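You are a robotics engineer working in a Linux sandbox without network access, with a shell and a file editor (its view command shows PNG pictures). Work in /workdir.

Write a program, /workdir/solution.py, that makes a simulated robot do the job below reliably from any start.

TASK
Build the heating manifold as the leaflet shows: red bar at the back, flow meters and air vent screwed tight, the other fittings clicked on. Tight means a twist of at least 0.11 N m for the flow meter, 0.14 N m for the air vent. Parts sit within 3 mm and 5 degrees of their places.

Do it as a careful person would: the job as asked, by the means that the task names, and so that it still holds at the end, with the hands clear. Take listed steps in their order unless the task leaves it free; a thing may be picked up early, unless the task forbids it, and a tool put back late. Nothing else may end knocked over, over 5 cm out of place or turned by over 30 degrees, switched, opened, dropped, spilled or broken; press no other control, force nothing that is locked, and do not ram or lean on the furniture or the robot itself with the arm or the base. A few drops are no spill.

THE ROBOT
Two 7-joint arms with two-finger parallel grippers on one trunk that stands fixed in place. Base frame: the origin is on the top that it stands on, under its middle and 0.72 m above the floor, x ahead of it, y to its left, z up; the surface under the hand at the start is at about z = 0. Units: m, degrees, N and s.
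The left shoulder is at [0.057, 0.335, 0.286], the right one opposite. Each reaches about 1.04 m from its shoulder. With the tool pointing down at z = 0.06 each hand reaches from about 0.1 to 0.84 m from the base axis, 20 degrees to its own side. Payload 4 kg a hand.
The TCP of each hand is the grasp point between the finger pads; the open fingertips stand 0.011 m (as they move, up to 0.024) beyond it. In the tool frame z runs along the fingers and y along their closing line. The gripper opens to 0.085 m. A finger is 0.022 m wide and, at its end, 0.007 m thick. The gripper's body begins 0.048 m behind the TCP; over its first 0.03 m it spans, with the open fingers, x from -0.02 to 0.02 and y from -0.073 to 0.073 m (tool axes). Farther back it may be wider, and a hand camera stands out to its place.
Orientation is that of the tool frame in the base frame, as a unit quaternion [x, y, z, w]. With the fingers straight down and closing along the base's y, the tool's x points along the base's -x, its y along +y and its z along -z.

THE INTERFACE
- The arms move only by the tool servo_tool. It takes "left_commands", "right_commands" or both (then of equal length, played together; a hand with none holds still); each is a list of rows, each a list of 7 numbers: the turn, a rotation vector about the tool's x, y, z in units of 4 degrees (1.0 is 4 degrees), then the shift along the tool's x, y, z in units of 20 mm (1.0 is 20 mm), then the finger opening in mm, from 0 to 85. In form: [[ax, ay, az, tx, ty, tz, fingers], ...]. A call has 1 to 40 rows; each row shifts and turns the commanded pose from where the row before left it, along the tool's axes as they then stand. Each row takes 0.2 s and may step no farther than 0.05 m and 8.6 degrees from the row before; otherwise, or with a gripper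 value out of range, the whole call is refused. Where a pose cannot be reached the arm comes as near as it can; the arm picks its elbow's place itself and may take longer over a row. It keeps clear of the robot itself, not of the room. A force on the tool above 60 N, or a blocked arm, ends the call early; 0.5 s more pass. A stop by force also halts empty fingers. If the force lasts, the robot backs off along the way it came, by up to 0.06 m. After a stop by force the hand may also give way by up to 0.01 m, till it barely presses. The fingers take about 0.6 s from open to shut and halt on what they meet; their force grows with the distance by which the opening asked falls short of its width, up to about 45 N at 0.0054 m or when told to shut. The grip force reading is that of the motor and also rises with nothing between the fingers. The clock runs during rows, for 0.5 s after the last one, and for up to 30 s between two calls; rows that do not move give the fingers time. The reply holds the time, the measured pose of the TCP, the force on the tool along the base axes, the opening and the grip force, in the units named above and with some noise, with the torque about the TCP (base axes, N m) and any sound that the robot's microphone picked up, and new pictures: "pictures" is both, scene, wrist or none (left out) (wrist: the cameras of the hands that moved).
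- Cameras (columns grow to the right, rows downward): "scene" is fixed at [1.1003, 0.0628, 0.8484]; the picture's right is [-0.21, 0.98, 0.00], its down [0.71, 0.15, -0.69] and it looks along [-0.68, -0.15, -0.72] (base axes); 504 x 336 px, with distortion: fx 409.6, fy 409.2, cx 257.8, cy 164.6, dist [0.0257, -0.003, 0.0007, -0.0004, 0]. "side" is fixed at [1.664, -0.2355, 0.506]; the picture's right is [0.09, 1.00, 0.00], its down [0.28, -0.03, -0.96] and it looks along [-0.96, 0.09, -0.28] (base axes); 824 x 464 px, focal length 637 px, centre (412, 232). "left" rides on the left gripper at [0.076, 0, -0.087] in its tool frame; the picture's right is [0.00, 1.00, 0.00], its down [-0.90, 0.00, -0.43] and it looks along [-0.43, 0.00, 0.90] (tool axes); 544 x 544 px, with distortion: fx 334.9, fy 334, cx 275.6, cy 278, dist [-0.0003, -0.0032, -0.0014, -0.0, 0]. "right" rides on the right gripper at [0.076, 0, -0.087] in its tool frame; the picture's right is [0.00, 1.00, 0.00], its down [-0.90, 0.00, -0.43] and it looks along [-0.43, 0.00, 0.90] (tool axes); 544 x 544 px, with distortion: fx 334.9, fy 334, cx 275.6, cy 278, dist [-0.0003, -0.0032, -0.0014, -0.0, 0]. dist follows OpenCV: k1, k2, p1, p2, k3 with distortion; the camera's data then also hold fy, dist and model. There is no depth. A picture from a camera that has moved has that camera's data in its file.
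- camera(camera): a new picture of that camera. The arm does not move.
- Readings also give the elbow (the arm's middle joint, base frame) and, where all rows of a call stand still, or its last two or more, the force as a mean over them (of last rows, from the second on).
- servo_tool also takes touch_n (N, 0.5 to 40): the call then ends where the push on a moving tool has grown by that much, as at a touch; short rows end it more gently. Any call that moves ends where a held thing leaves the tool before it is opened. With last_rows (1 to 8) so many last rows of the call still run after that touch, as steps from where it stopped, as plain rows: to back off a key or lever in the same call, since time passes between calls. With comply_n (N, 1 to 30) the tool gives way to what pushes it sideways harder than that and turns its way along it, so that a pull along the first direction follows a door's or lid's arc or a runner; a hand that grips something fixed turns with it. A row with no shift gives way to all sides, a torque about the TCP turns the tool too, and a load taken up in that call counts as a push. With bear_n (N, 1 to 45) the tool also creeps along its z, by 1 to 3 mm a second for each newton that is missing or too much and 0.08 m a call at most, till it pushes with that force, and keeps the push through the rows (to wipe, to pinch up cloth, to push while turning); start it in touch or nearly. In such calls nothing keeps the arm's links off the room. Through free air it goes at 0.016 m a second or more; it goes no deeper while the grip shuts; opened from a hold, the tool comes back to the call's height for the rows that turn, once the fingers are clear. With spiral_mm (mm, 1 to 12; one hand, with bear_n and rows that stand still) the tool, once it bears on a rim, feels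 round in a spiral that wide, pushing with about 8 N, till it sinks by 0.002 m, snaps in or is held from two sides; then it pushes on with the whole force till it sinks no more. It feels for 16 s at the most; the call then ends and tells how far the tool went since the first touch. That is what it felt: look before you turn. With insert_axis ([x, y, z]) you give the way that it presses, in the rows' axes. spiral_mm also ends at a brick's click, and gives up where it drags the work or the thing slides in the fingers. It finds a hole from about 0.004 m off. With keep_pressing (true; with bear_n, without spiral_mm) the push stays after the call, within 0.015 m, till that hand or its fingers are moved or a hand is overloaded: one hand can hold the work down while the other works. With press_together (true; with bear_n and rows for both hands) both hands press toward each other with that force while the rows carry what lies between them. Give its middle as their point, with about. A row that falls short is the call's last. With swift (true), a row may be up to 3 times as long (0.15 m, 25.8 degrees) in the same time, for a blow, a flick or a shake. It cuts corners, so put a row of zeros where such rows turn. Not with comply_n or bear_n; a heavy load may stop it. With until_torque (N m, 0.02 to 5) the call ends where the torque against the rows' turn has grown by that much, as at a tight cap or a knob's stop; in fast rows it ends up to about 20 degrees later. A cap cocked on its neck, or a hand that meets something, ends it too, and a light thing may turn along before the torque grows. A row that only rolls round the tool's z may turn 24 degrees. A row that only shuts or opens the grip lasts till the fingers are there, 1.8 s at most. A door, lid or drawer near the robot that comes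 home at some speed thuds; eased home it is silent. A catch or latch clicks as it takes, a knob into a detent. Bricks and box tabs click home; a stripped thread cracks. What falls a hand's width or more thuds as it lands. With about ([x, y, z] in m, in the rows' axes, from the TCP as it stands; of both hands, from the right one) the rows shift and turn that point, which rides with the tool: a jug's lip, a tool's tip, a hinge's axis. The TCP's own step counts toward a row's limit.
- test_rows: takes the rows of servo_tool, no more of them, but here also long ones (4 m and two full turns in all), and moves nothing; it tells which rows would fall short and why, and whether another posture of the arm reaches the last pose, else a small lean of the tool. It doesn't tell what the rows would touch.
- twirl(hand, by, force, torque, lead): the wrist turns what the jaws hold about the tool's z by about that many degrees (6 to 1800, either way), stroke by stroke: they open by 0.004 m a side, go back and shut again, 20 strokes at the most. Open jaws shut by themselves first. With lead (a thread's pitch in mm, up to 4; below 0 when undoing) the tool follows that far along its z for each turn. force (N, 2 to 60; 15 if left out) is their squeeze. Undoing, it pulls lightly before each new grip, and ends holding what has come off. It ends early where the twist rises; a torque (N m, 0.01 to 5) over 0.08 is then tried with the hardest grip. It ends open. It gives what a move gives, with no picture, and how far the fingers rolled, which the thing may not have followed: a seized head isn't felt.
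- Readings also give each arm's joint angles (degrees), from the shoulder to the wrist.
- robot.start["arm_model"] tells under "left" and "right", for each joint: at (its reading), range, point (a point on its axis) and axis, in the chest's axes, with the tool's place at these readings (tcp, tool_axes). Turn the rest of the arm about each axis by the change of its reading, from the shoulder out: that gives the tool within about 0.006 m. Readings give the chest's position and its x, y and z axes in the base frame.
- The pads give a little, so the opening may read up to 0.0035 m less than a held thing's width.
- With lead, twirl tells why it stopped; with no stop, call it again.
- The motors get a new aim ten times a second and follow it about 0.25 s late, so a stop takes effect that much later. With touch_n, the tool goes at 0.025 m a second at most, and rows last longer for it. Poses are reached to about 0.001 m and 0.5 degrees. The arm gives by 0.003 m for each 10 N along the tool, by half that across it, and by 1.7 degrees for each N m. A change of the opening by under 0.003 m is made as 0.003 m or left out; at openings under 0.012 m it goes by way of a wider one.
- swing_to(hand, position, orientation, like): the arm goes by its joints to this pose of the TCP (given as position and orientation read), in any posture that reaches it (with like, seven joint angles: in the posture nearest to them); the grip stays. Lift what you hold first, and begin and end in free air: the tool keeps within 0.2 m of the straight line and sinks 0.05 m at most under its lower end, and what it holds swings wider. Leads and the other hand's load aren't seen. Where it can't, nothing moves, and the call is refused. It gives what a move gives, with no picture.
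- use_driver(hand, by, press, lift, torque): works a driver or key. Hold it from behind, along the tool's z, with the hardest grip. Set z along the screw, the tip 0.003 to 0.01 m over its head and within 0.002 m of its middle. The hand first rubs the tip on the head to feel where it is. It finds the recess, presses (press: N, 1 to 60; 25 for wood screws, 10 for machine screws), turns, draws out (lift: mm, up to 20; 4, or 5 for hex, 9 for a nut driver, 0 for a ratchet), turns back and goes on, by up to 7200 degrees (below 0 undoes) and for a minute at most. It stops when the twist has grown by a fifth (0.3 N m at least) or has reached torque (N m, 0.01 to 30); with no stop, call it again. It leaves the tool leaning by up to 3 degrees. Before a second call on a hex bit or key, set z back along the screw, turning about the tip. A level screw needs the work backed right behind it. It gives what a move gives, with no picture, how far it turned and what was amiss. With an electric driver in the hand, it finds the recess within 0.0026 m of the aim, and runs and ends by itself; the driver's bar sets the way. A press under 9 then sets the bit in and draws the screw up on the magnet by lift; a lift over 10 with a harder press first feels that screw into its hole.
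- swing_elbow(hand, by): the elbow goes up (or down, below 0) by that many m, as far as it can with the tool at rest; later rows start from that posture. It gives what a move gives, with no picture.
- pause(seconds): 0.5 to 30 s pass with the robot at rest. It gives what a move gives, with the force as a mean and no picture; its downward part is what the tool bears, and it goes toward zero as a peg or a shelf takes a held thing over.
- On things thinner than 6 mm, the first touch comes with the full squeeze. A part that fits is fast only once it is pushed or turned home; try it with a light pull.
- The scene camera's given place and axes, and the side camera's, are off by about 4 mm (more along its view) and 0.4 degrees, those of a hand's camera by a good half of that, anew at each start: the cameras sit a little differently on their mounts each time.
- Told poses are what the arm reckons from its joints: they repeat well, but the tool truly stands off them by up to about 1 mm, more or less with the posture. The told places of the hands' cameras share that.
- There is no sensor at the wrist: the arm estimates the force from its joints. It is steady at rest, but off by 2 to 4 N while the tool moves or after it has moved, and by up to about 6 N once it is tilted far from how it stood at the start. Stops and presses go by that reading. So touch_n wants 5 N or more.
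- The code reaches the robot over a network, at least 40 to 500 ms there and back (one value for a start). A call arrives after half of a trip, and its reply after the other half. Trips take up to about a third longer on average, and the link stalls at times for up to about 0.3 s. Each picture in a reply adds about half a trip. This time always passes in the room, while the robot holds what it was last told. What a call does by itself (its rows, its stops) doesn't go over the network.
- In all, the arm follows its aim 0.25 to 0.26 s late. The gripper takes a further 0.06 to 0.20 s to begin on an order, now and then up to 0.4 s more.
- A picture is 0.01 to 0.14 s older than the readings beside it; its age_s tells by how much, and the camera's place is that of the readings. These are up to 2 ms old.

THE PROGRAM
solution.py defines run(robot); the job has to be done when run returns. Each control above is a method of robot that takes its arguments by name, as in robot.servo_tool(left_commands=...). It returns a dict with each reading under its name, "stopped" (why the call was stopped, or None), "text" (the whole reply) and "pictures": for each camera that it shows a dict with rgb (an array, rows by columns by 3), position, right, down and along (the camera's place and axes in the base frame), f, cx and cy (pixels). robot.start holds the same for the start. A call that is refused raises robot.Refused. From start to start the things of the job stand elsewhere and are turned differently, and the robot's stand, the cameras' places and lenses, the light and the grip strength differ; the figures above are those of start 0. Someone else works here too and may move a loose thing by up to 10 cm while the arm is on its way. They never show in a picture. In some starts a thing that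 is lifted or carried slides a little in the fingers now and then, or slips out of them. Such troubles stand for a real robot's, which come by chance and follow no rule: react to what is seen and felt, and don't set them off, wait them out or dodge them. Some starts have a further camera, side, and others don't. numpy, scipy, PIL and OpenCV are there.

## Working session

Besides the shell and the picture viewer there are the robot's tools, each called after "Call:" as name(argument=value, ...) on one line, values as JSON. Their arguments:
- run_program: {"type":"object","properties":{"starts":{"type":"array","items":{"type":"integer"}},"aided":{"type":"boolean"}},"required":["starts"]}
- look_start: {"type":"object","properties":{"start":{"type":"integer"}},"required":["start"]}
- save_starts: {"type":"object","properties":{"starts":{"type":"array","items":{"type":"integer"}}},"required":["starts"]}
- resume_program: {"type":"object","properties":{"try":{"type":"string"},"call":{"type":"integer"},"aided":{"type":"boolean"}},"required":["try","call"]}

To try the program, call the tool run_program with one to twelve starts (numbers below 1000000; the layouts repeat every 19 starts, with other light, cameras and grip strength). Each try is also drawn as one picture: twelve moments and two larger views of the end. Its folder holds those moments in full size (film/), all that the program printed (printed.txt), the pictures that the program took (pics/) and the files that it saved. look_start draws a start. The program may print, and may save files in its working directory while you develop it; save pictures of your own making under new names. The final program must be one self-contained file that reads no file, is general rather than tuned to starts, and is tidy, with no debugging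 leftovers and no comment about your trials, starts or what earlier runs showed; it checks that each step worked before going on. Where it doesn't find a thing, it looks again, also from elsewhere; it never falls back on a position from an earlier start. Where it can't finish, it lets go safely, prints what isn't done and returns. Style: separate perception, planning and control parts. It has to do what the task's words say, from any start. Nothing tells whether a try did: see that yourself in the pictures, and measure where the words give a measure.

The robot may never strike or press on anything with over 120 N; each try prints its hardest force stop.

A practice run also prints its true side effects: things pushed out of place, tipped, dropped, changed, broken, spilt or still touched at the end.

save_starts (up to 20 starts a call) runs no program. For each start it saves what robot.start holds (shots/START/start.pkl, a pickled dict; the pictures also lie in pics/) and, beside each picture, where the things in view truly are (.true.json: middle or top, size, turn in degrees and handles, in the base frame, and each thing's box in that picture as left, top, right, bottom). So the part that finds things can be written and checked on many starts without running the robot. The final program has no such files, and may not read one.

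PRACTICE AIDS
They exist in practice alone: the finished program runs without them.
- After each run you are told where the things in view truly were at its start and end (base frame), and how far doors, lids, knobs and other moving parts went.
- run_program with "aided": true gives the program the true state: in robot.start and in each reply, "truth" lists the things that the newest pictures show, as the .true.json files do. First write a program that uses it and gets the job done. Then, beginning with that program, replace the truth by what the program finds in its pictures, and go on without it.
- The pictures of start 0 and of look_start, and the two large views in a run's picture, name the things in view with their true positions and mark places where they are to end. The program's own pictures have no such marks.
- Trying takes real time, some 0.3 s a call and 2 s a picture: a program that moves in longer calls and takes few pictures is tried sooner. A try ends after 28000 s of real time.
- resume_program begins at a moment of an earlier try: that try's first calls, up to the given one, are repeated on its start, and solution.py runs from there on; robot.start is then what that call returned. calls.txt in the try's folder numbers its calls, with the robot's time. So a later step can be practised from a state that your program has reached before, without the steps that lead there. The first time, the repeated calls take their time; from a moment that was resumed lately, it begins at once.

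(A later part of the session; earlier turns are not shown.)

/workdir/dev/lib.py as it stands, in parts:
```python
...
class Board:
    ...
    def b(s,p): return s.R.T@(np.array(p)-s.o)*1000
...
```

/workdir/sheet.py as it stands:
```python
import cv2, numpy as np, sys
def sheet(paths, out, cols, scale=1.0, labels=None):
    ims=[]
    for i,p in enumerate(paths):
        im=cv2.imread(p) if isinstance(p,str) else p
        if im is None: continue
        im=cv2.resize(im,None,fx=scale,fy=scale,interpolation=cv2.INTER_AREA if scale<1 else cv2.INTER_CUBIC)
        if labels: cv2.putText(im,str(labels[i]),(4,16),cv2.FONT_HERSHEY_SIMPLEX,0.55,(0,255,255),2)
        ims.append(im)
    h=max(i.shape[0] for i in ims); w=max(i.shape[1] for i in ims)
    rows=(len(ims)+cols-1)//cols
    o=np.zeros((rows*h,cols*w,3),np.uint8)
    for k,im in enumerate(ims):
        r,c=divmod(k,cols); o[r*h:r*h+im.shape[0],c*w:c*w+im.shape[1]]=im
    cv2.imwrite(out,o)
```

```bash
cd /workdir; python -c "
from sheet import *
sheet([f'shots/{i}/pics/000_scene.png' for i in (0,1,2,4,16,3)],'v/a.png',2,1.6,labels=(0,1,2,4,16,3))"; ls shots/0 shots/0/pics; cat shots/0/pics/000_scene.json; cat shots/0/pics/000_left.json; cat dev/e6.py; cat dev/e7.py; cat dev/e8.py
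```

```text
shots/0:
pics
start.pkl

shots/0/pics:
000_left.json
000_left.png
000_left.true.json
000_right.json
000_right.png
000_right.true.json
000_scene.json
000_scene.png
000_scene.true.json
000_side.json
000_side.png
000_side.true.json
{"position": [1.1003, 0.0628, 0.8484], "right": [-0.2115, 0.9774, 0.0], "down": [0.7056, 0.1527, -0.692], "along": [-0.6763, -0.1464, -0.7219], "f": 409.6, "cx": 257.8, "cy": 164.6, "fy": 409.2, "dist": [0.0257, -0.003, 0.0007, -0.0004, 0], "model": "radial", "age_s": 0.015}{"position": [0.3409, 0.1958, 0.4375], "right": [-0.0013, 1.0, -0.0009], "down": [0.9029, 0.0015, 0.43], "along": [0.43, -0.0002, -0.9029], "f": 334.9, "cx": 275.6, "cy": 278.0, "fy": 334.0, "dist": [-0.0003, -0.0032, -0.0014, -0.0, 0], "model": "radial", "age_s": 0.046}def quiet(a,*args,**kw):
    sh=a.show; a.show=lambda t='':None; a.go(*args,**kw); a.show=sh
def carry(a,name,src,zg,foot,gap,dst,top,yaw=-90,zt=190):
    print('==',name)
    b=a.B.b(a.p); quiet(a,b[0],b[1],zt+20)
    quiet(a,*src,zt,yaw,gap=gap); quiet(a,*src,zg+45,still=2,pictures='wrist'); quiet(a,*src,zg,step=10,still=2)
    a.grip(0); quiet(a,*src,zt,step=15,still=2,pictures='wrist'); quiet(a,*dst,zt,step=30)
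    quiet(a,*dst,top+zg-foot+10,step=15,still=3,pictures='wrist')
    a.go(*dst,top+zg-foot-25,step=2,touch_n=6); a.truth(name)
def click(a,name,gap):
    for f in (12,18,24,30,36,42):
        if 'heard' in a.bear(f,3)['text']: break
    a.truth(name); a.grip(gap); lift(a,170,pictures='wrist'); a.truth(name)
def run(robot):
    B=board4(); L=Hand(robot,'left',B); R=Hand(robot,'right',B)
    L.go(-74,42,210,180); L.go(-74,42,210,-90)
    carry(L,'meter',(279.3,-28),70,20,45,(145,42),93,zt=215)
    L.twirl(by=1500,force=20,torque=0.2,lead=1.5); L.twirl(by=90,force=20,torque=0.2,lead=1.5)
    lift(L,215,pictures='wrist'); L.r.swing_to(hand='left',position=list(B.w(145,42,240)),orientation=list(Rot.from_matrix(down(0)).as_quat()),like=[0,30,30,90,-15,70,-50]); L.cp,L.cR=B.w(145,42,240),down(0)
    carry(L,'actuator',(-268.2,42),60,18,56,(75,-42),92,zt=215); click(L,'actuator',52)
    carry(L,'thermo',(221.8,-125),54,20,56,(-150,-42),93,zt=215); click(L,'thermo',52)
    quiet(L,300,-100,300)
    carry(R,'handle',(-288,-195),46,18,36,(-190,42),100,zt=170); click(R,'handle',30)
def run(robot):
    B=board4(); L=Hand(robot,'left',B); L.gap=0
    L.show()
    L.go(279.3,-28,215,step=15,still=2,pictures='wrist')
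    for k in range(2):
        if L.last['left_finger_gap']<0.02:
            L.go(279.3,-28,140,gap=45); L.go(279.3,-28,70,step=10,still=2); L.grip(0)
            L.go(279.3,-28,85,step=5,still=2); L.go(279.3,-28,215,step=15,still=2,pictures='wrist')
    L.go(145,42,215,step=30); L.go(145,42,153,step=15,still=2,pictures='wrist')
    L.go(145,42,118,step=2,touch_n=6); L.bear(6,3)
    L.twirl(by=1500,force=20,torque=0.2,lead=1.5); L.twirl(by=90,force=20,torque=0.2,lead=1.5);  L.twirl(by=90,force=20,torque=0.25,lead=1.5); L.twirl(by=90,force=20,torque=0.3,lead=1.5); L.twirl(by=90,force=20,torque=0.4,lead=1.5); L.twirl(by=90,force=45,torque=0.2,lead=1.5); L.twirl(by=90,force=45,torque=0.7,lead=1.5)
def run(robot):
    B=Board(truth_of(robot.start)); L=Hand(robot,'left',B); R=Hand(robot,'right',B)
    g=Geo(robot.start,'right')
    def swing(a,p,Rm,like):
        try:
            rep=robot.swing_to(hand=a.h,position=list(p),orientation=list(Rot.from_matrix(Rm).as_quat()),like=list(map(float,like))); a.take(rep); a.cp,a.cR=p,Rm
            print('swing',np.round(like),rep[a.h+'_joint angles'],rep[a.h+'_elbow'],rep['time']); return True
        except robot.Refused as e: print('refused',np.round(like),e); return False
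    def test(a,x,y,z,yaw):
        rows=a.rows(B.w(x,y,z),down(B.yaw+yaw),0.04,8,a.gap); t=robot.test_rows(**{a.h+'_commands':rows})['text']; print('test',x,y,z,yaw,t[:400]); return 'every row' in t
    gl=Geo(robot.start,'left'); p=np.array([0.38,0.64,0.42]); swing(L,p,down(90),gl.post(p,down(90),0)[0])
    R.go(0,0,330,-90,gap=40); print(R.last['right_elbow'])
    if test(R,301.8,-125,200,-90): R.go(301.8,-125,200,-90); print(R.last['right_joint angles'],R.last['right_elbow']); test(R,301.8,-125,54,-90)
    if test(R,279.3,-28,200,-90): R.go(279.3,-28,200,-90); print(R.last['right_joint angles'],R.last['right_elbow']); test(R,279.3,-28,54,-90)
    if test(R,279.3,40,200,-90): R.go(279.3,40,200,-90); print(R.last['right_joint angles'],R.last['right_elbow']); test(R,279.3,40,54,-90)
    if test(R,341.3,40,200,-90): R.go(341.3,40,200,-90); print(R.last['right_joint angles'],R.last['right_elbow']); test(R,341.3,40,54,-90)
    for sw in (20,30,45,60):
        p=B.w(341.3,40,200); Rm=down(B.yaw-90)
        if swing(R,p,Rm,g.post(p,Rm,sw)[0]): test(R,341.3,40,78,-90); test(R,0,42,200,-90)
```

View /workdir/start0/pics/000_scene.png

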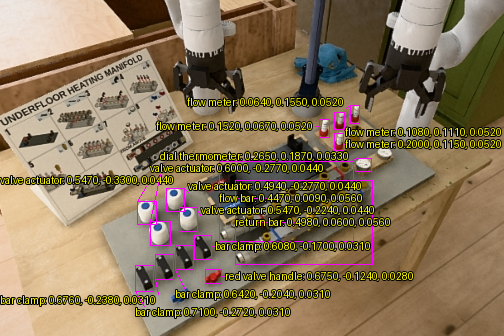

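View /workdir/v/a.png

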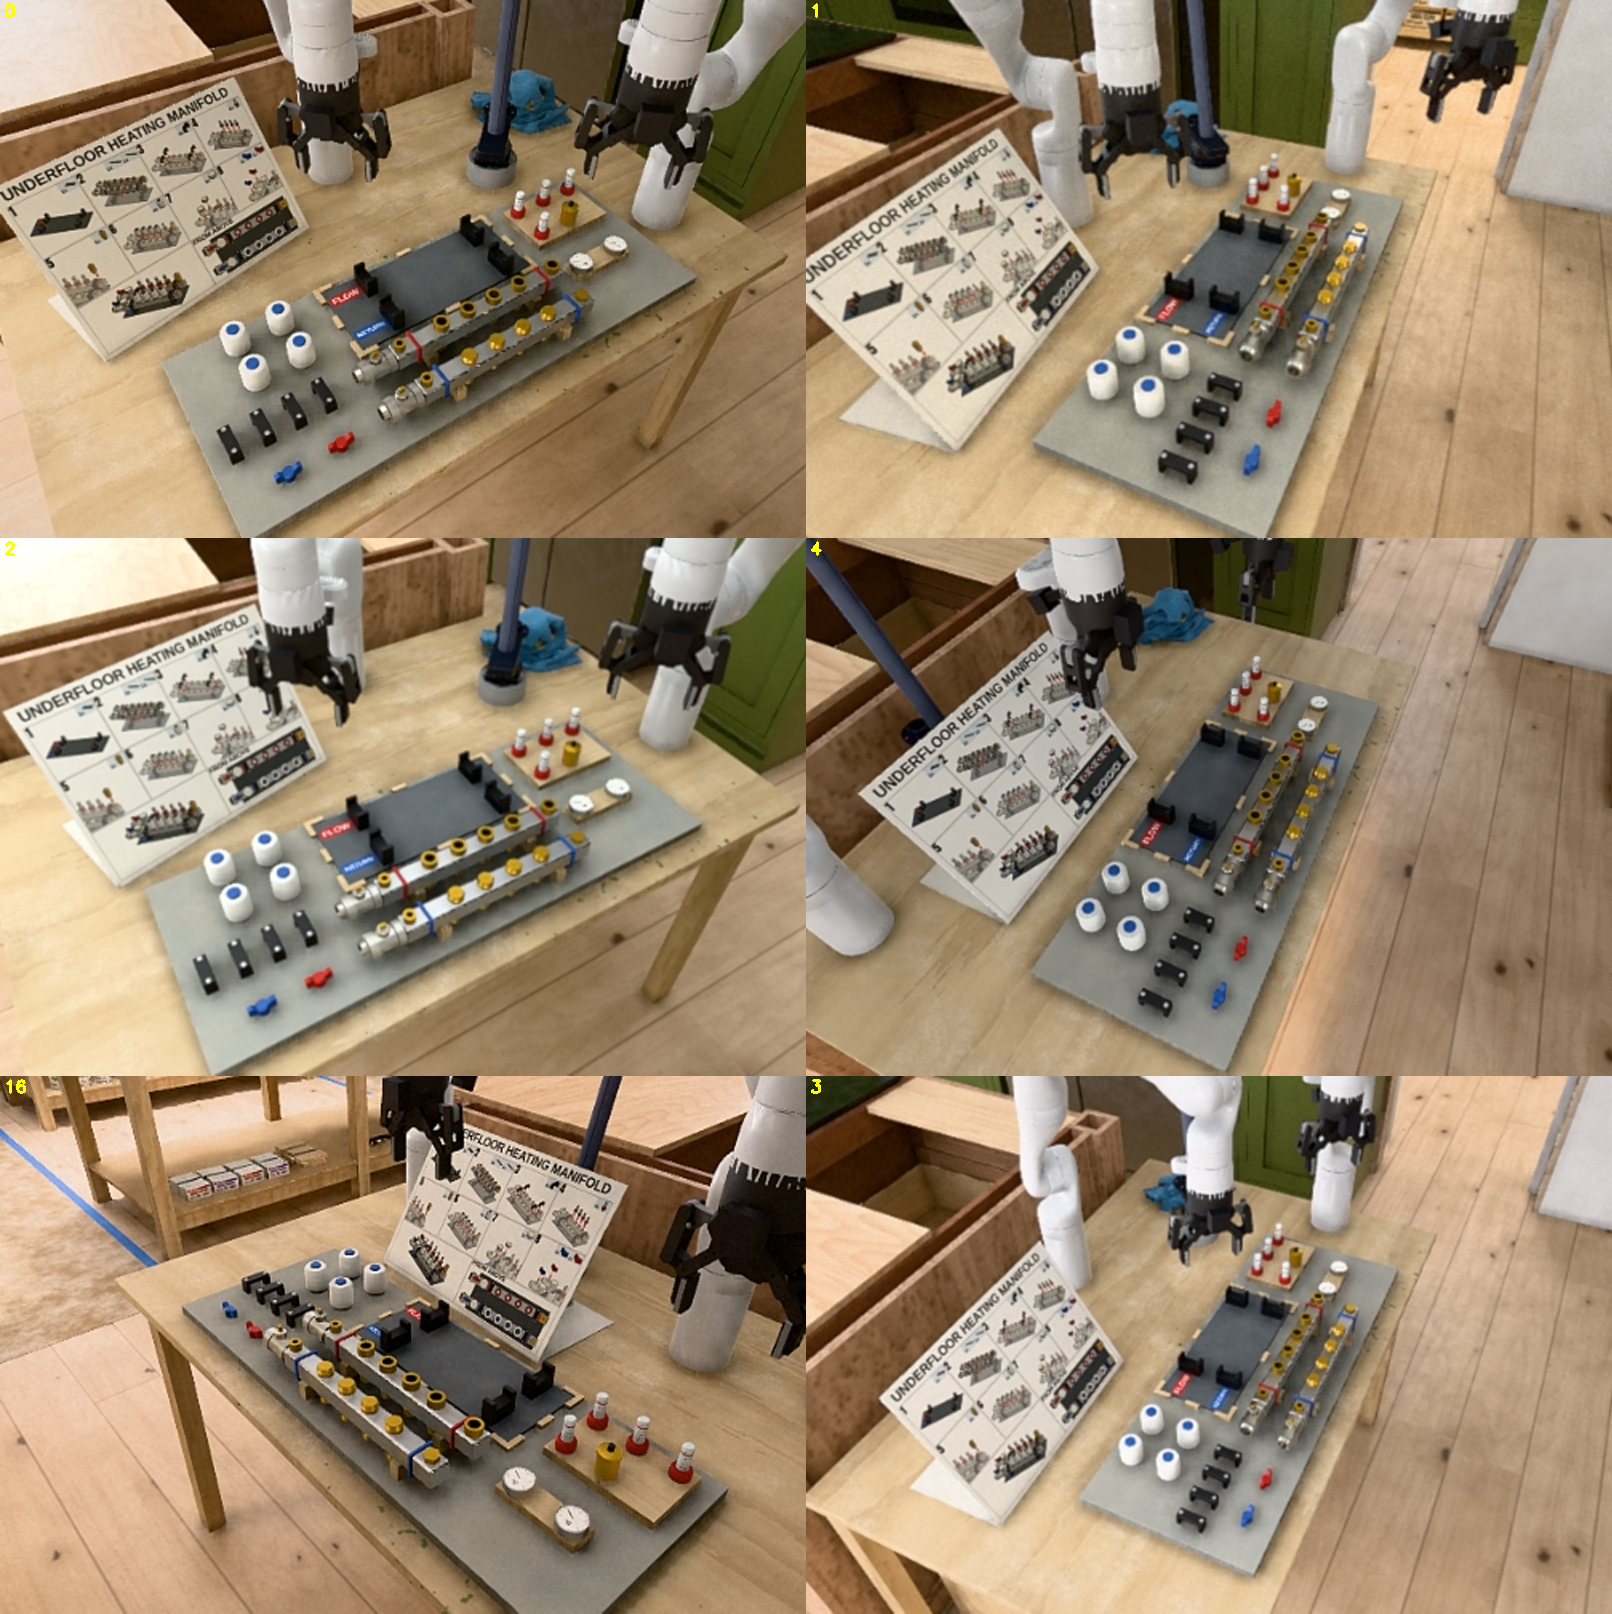

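```bash
cd /workdir; ls runs/005_start4/pics runs/007_start4/pics runs/008_start4/pics runs/009_start4/pics | grep png | tr '\n' ' '; cat dev/e4.py; cat dev/e5.py
```

```text
000_left.png 000_right.png 000_scene.png 000_side.png 002_right.png 003_right.png 005_right.png 006_right.png 008_right.png 009_right.png 011_right.png 012_right.png 014_right.png 015_right.png 018_left.png 019_left.png 020_left.png 022_left.png 023_left.png 024_left.png 026_left.png 027_left.png 000_left.png 000_right.png 000_scene.png 000_side.png 001_left.png 003_right.png 005_right.png 006_right.png 007_right.png 009_right.png 010_right.png 011_right.png 013_right.png 014_right.png 016_right.png 017_right.png 018_right.png 020_right.png 021_right.png 023_right.png 024_right.png 026_right.png 027_right.png 029_right.png 030_right.png 054_left.png 056_left.png 057_left.png 059_left.png 060_left.png 062_left.png 063_left.png 064_left.png 066_left.png 067_left.png 069_left.png 070_left.png 072_left.png 073_left.png 074_left.png 075_left.png 077_left.png 078_left.png 000_left.png 000_right.png 000_scene.png 000_side.png 004_left.png 006_left.png 008_left.png 009_scene.png 011_left.png 017_left.png 019_scene.png 021_left.png 024_left.png 025_left.png 026_scene.png 028_left.png 034_left.png 036_scene.png 038_left.png 041_left.png 042_left.png 045_left.png 054_left.png 056_scene.png 059_scene.png 062_left.png 065_left.png 066_left.png 067_scene.png 069_left.png 072_scene.png 074_scene.png 079_scene.png 082_scene.png 085_scene.png 086_left.png def run(robot):
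    B=board4(); L=Hand(robot,'left',B); R=Hand(robot,'right',B)
    R.go(-380,-60,330)
    for y0,y1 in ((-128,42),(-200,-42)):
        L.go(-25,y0,200,-90,gap=52)
        L.go(-25,y0,110,still=2,pictures='wrist')
        L.go(-25,y0,66,step=10,still=2)
        L.grip(0,pictures='wrist')
        L.go(-25,y0,150,step=15,still=3,pictures='wrist'); L.truth('bar')
        L.go(-25,y1,150,step=20)
        L.go(-25,y1,95,step=15,still=3,pictures='wrist')
        L.go(-25,y1,66,step=2,touch_n=8)
        L.bear(15,3)
        L.bear(35,3)
        L.grip(50)
        L.go(-25,y1,170,step=20,pictures='wrist'); L.truth('w bar,n bar')
    L.go(-273,-115,170,-90,gap=62)
    L.go(-273,-115,90,still=2,pictures='wrist')
    L.go(-273,-115,44,step=10,still=2)
    L.grip(0,pictures='wrist')
    L.go(-273,-115,150,step=15,still=3,pictures='wrist')
    L.go(111,42,150,step=30)
    L.go(111,42,115,step=15,still=3,pictures='wrist')
    L.go(111,42,80,step=2,touch_n=6)
    L.bear(10,3); L.bear(20,3); L.bear(30,3); L.bear(45,3)
    L.grip(62)
    L.go(111,42,150,step=20,pictures='wrist'); L.truth('clamp')
def run(robot):
    B=board4(); L=Hand(robot,'left',B); R=Hand(robot,'right',B)
    L.show()
    for t in (0.15,0.18,0.21,0.25,0.3,0.35,0.4,0.5,0.7):
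        L.twirl(by=90,force=45,torque=t,lead=1.5); L.truth('meter')
```

```bash
cd /workdir; python -c "
from sheet import *
import glob
f=[f'runs/008_start4/pics/{n:03d}_left.png' for n in (4,6,8,11,17,21,28,34,38,41,42,45,54)]
f=sorted(glob.glob('runs/008_start4/pics/*_left.png'))[1:13]
sheet(f,'v/a.png',4,0.9,labels=[x[-12:] for x in f])
f=sorted(glob.glob('runs/012_start4/pics/*[hf]t.png'))
sheet(f,'v/b.png',4,0.9,labels=[x[-13:] for x in f])
"
```

```text
(no output)
```

View /workdir/v/a.png

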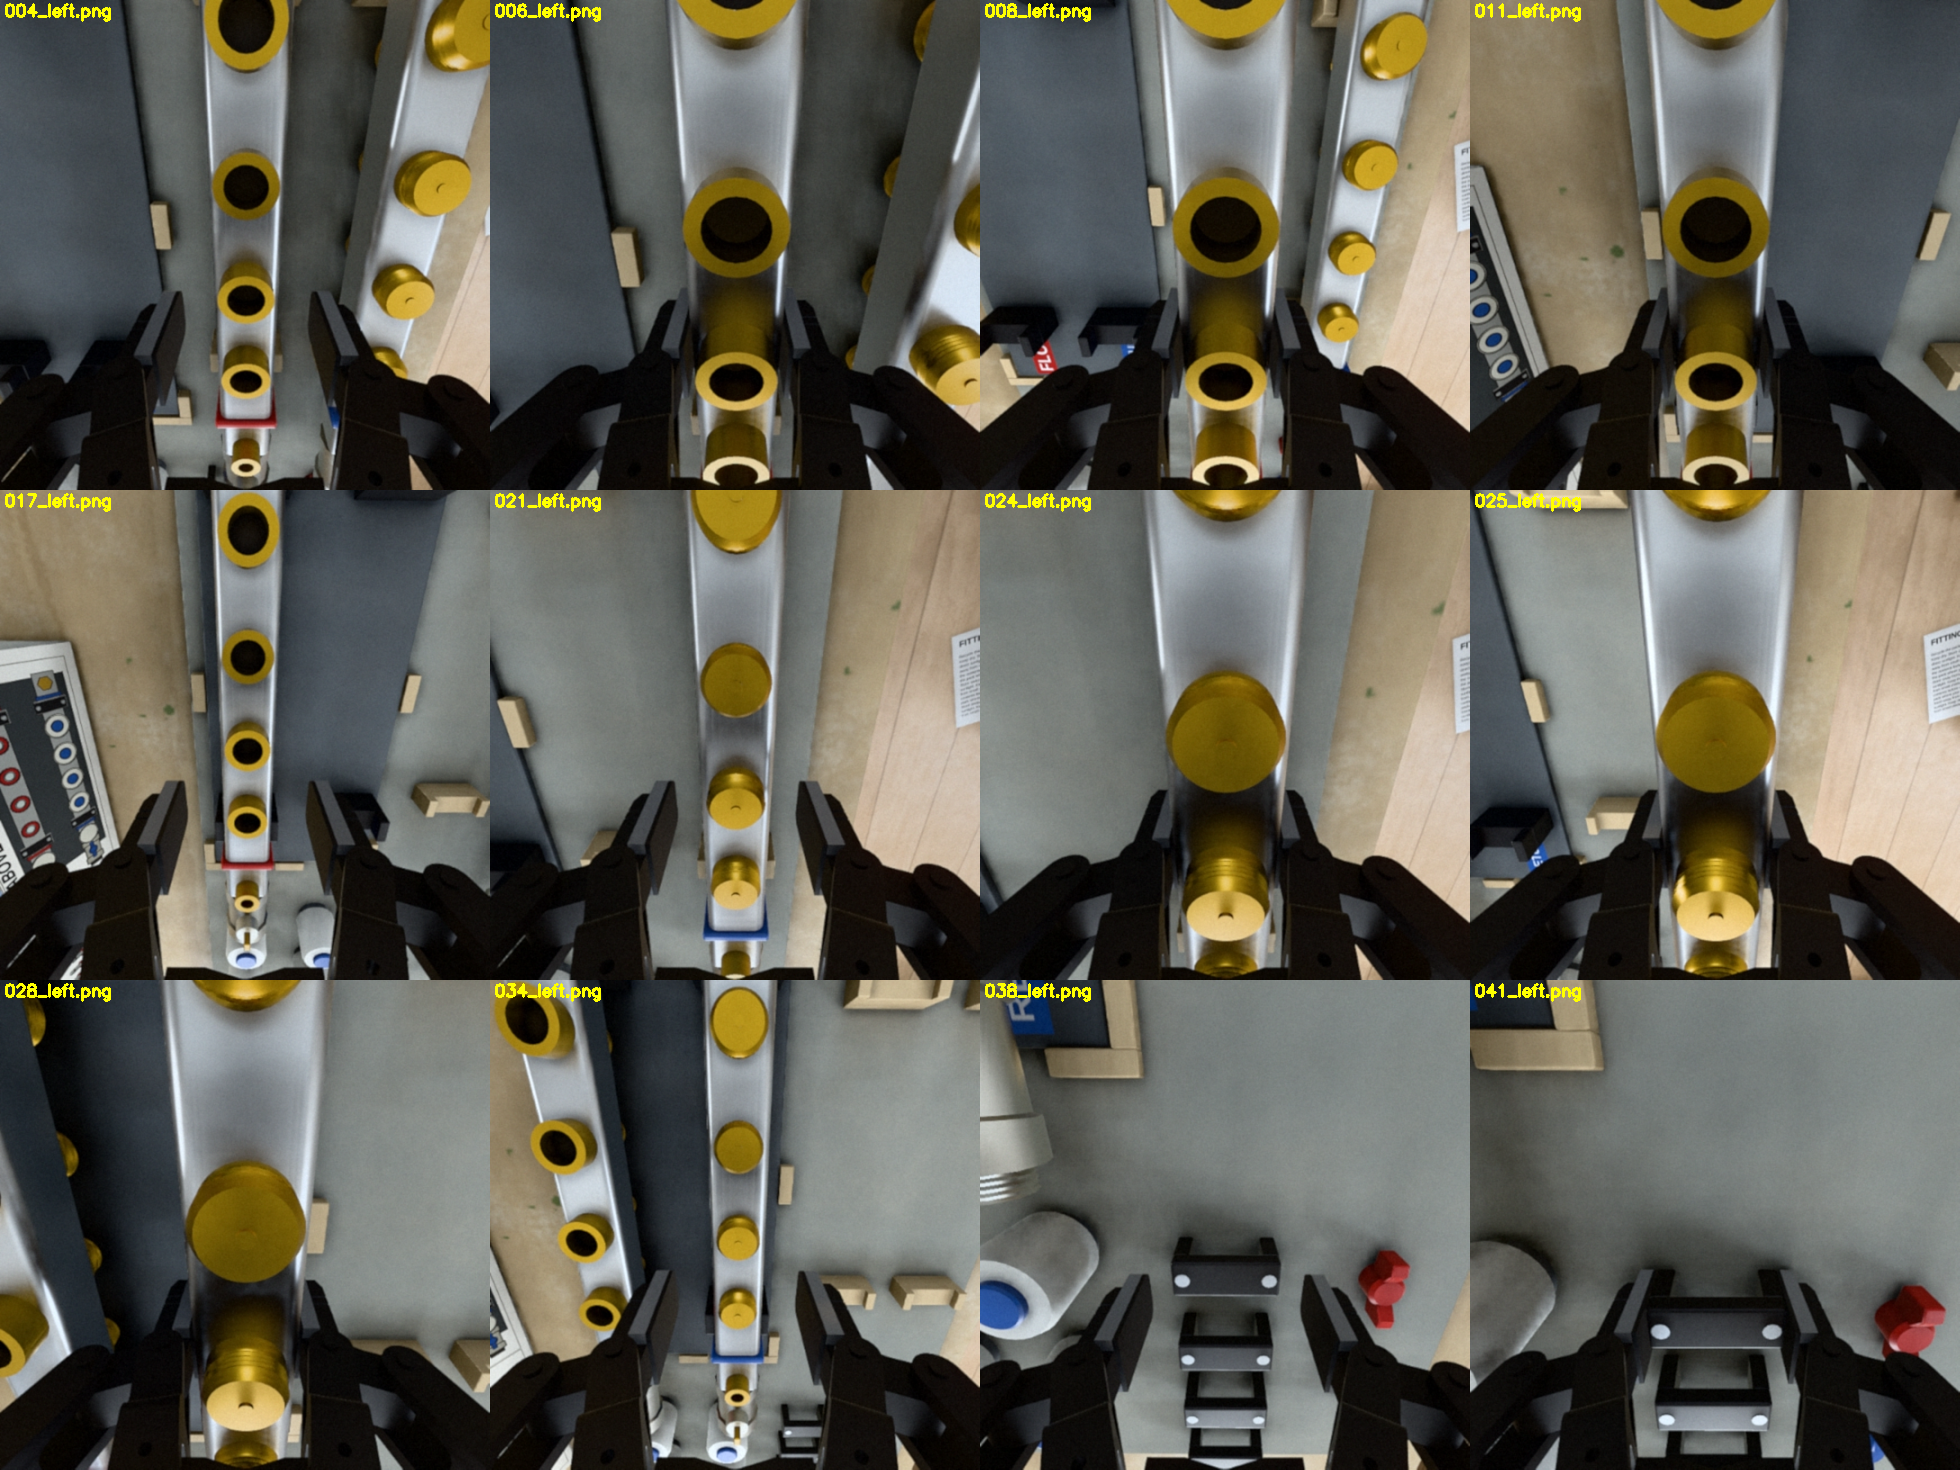

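View /workdir/v/b.png

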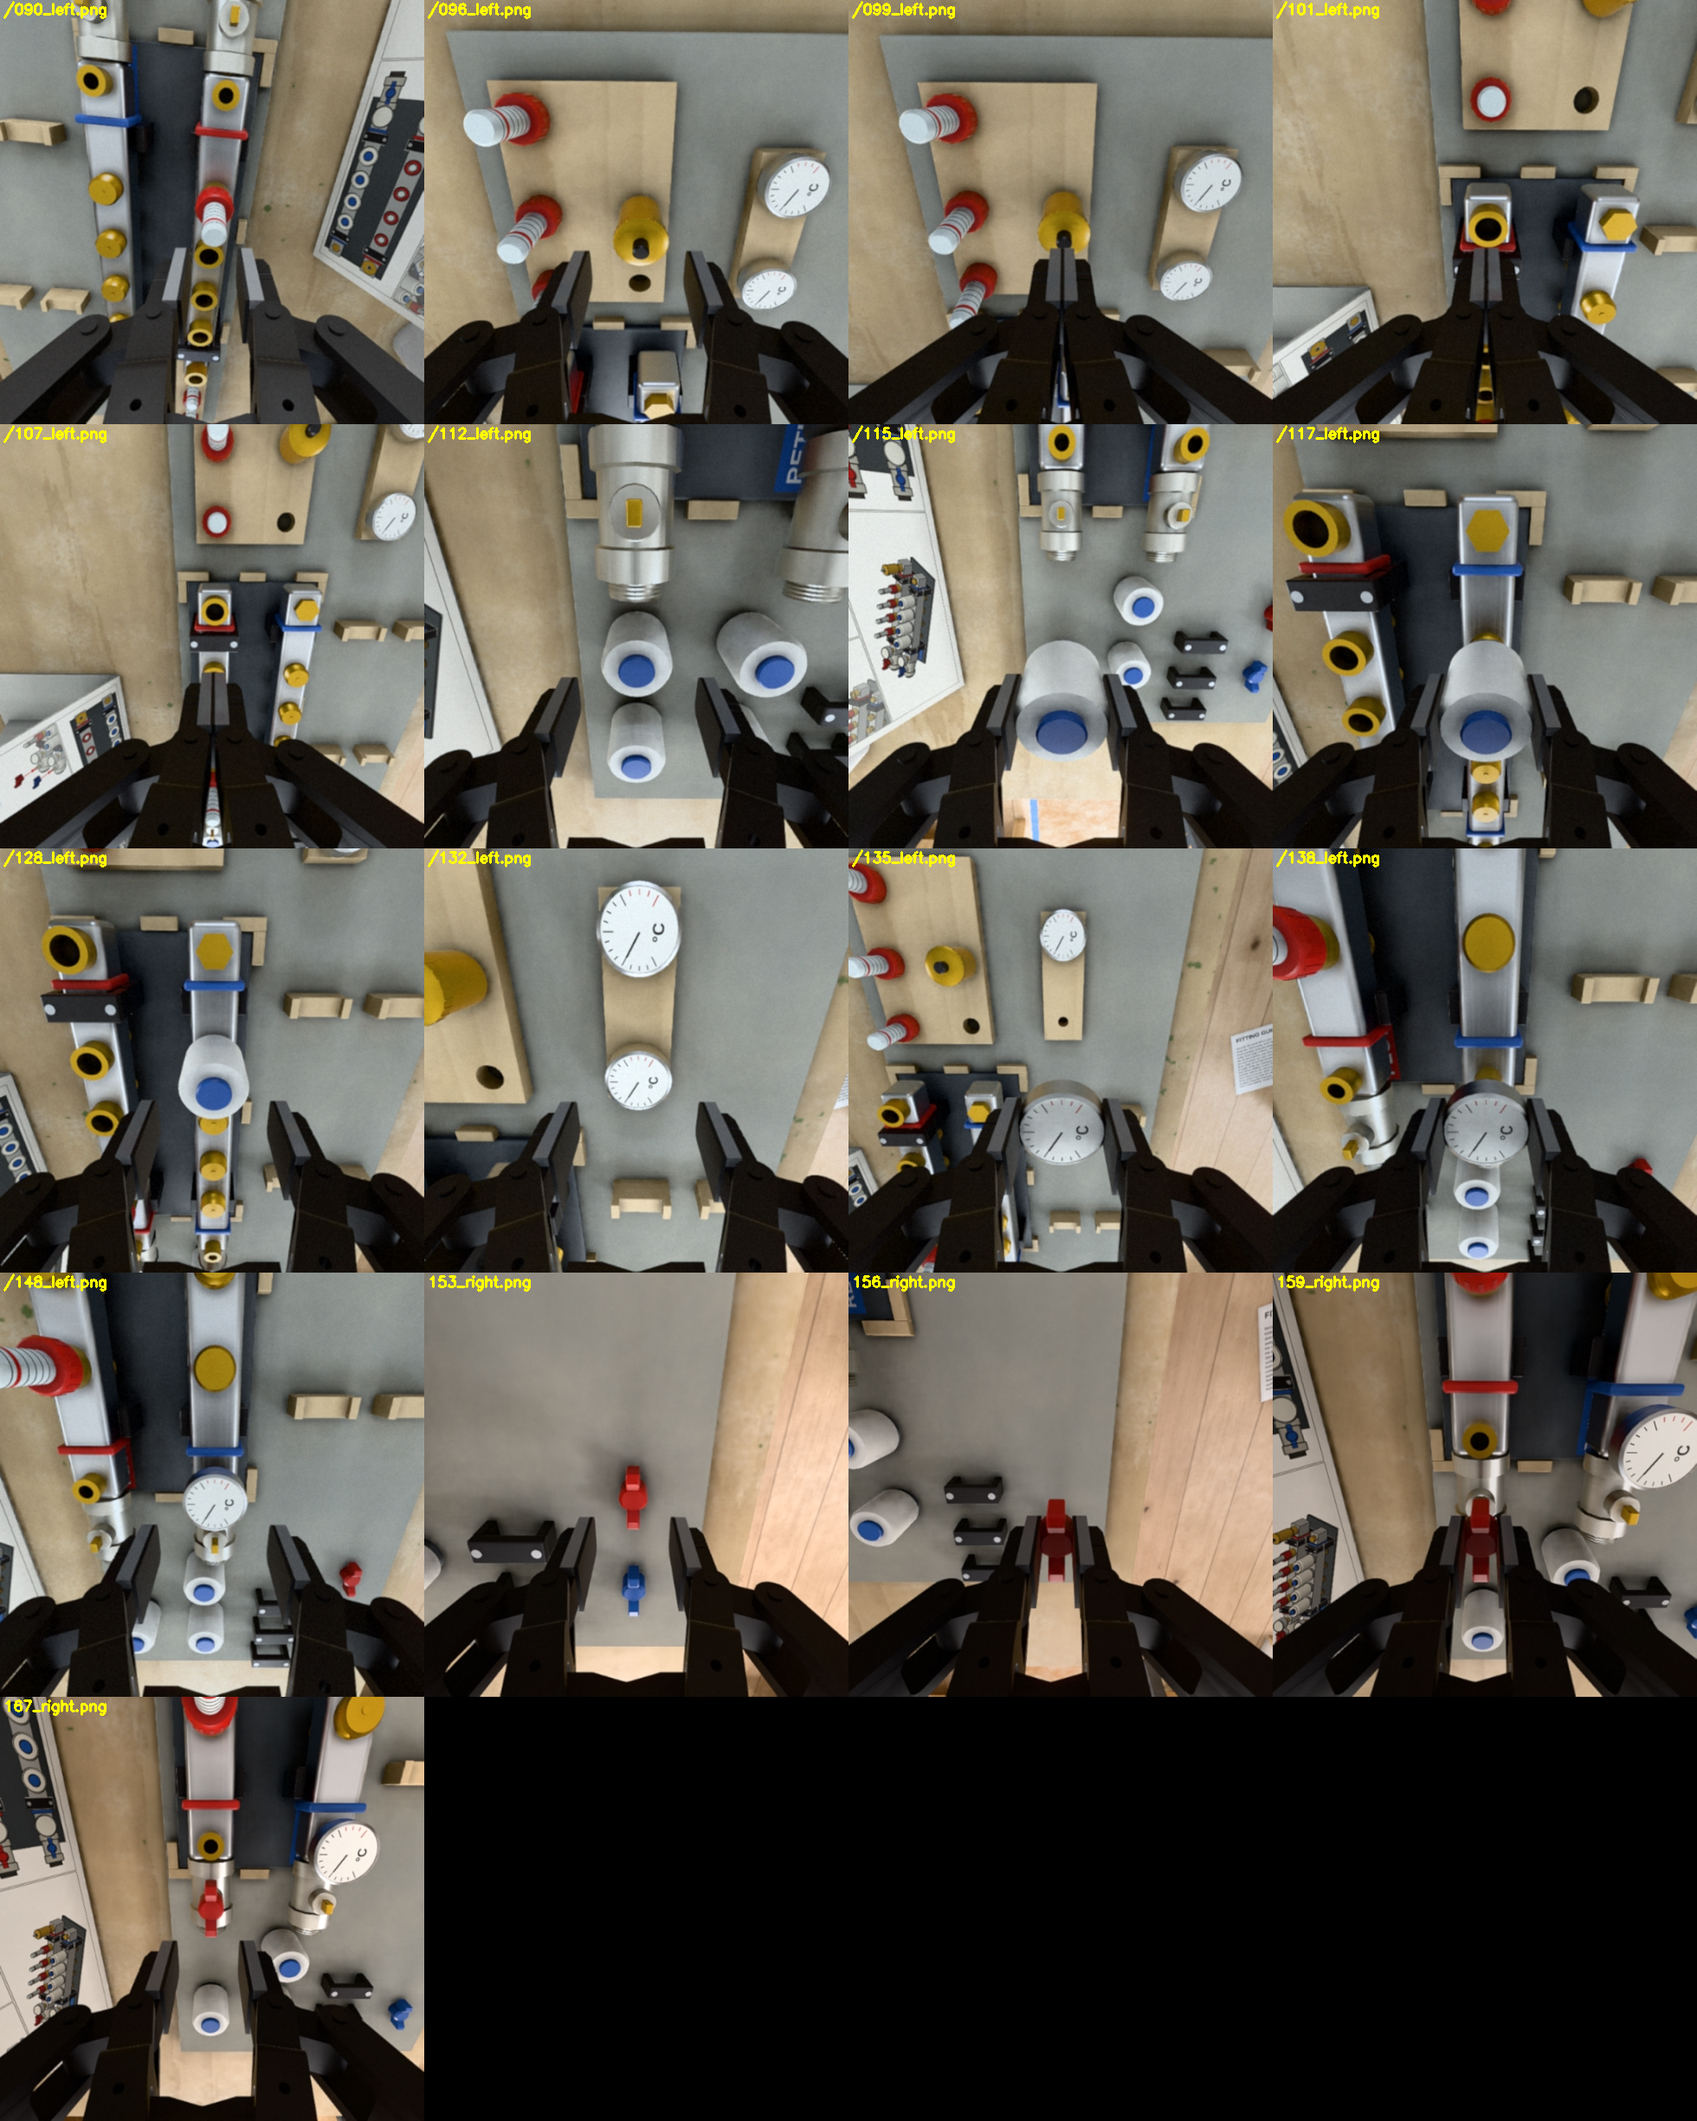

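```bash
cd /workdir; python -c "
from sheet import *
import glob
f=sorted(glob.glob('runs/005_start4/pics/*[hf]t.png'))[2:]
sheet(f,'v/a.png',5,0.72,labels=[x[-13:] for x in f])
"; ls v; cat runs/005_start4/solution.py | tail -30
```

```text
a.png
b.png
def truth_of(rep):
    t=rep['truth']
    return t['things'] if isinstance(t,dict) else t
def run(robot):
    print(type(robot.start['truth']), str(robot.start['truth'])[:300])
    B=Board(truth_of(robot.start))
    L=Arm(robot,'left'); R=Arm(robot,'right')
    def view(a,tgt,az,el,d,row=170):
        # camera sees tgt at picture row `row`, looking along azimuth az (board frame), el degrees below the horizon
        look=B.R@np.array([np.cos(np.radians(az))*np.cos(np.radians(el)),np.sin(np.radians(az))*np.cos(np.radians(el)),-np.sin(np.radians(el))])
        right=B.R@np.array([-np.sin(np.radians(az)),np.cos(np.radians(az)),0])
        ang=np.arctan((278-row)/334)
        dn=np.cross(look,right); axis=np.cos(ang)*look+np.sin(ang)*dn
        Ct=np.array([[0,1,0],[-0.9032,0,-0.4293],[-0.4293,0,0.9032]])
        Rm=Rot.from_matrix(np.c_[right,np.cross(axis,right),axis]@Ct).as_matrix()
        p=B.w(*tgt)-d*look-Rm@np.array([0.076,0,-0.087])
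        if p[2]<0.125: print('low',p); return
        rep=a.move(p,Rm,still=2,pictures='wrist'); print(tgt,az,el,np.round(a.err[0]*1000,1),np.round(a.err[1],1),a.last[a.h+'_joint angles'],[t['name'] for t in truth_of(rep)][-3:])
    L.move(B.w(450,100,300))
    for t in [(-280,130,50),(-310,-20,40),(-130,-35,70),(-100,130,40),(0,-35,70)]:
        view(R,t,-90,90,0.17)
        view(R,t,-90,60,0.19)
    for t in [(-130,-35,70),(-280,-20,40),(-100,130,40)]:
        view(R,t,-20,45,0.22)
    R.move(B.w(-350,0,300),down(90))
    for t in [(310,130,50),(290,0,40),(140,-35,70),(130,130,40)]:
        view(L,t,-90,90,0.17)
        view(L,t,-90,60,0.19)
    for t in [(140,-35,70),(290,0,40),(130,130,40)]:
        view(L,t,-160,45,0.22)
```

View /workdir/v/a.png

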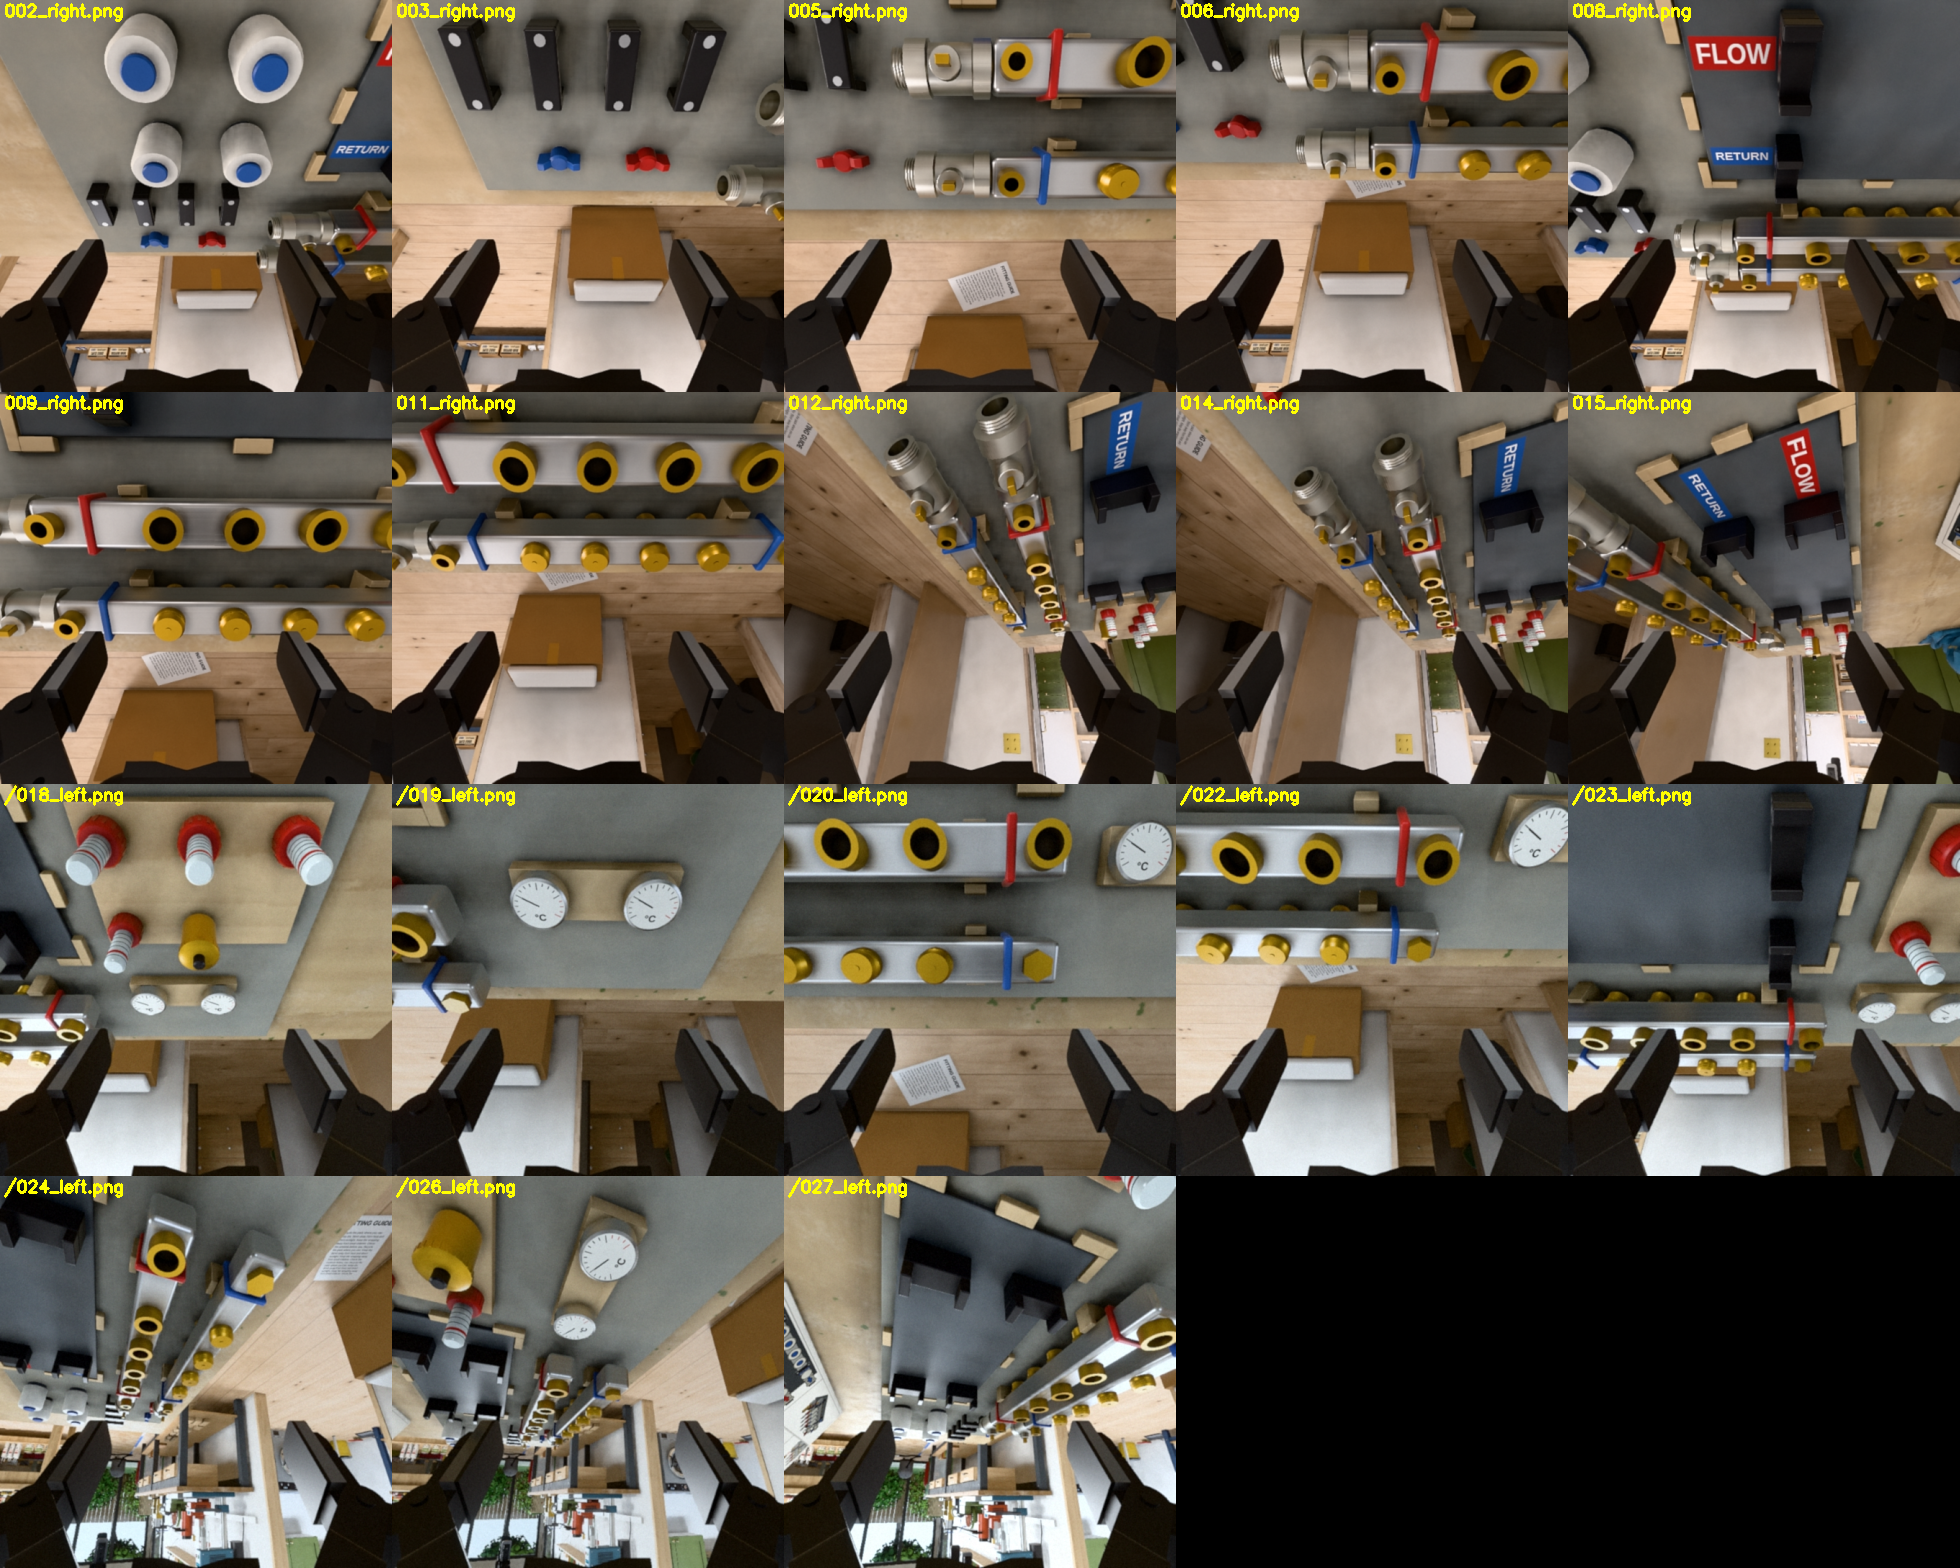

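```bash
cd /workdir; python -c "
from sheet import *
def c(f,x,y,w,h,s):
    im=cv2.imread(f)[y:y+h,x:x+w]; im=(255*(im/255.)**0.75).astype(np.uint8); return cv2.resize(im,(600,600),interpolation=cv2.INTER_CUBIC)
P='runs/005_start4/pics/'
ims=[c(P+'018_left.png',60,0,280,280,2),c(P+'026_left.png',0,10,240,240,2),c(P+'026_left.png',190,20,220,220,2),
c(P+'002_right.png',120,0,280,280,2),c(P+'003_right.png',50,0,260,260,2),c(P+'003_right.png',190,120,200,200,2),
c(P+'005_right.png',130,10,290,290,2),c(P+'012_right.png',110,0,300,300,2),c(P+'027_left.png',120,20,280,280,2)]
sheet(ims,'v/a.png',3,1)
"
```

```text
(no output)
```

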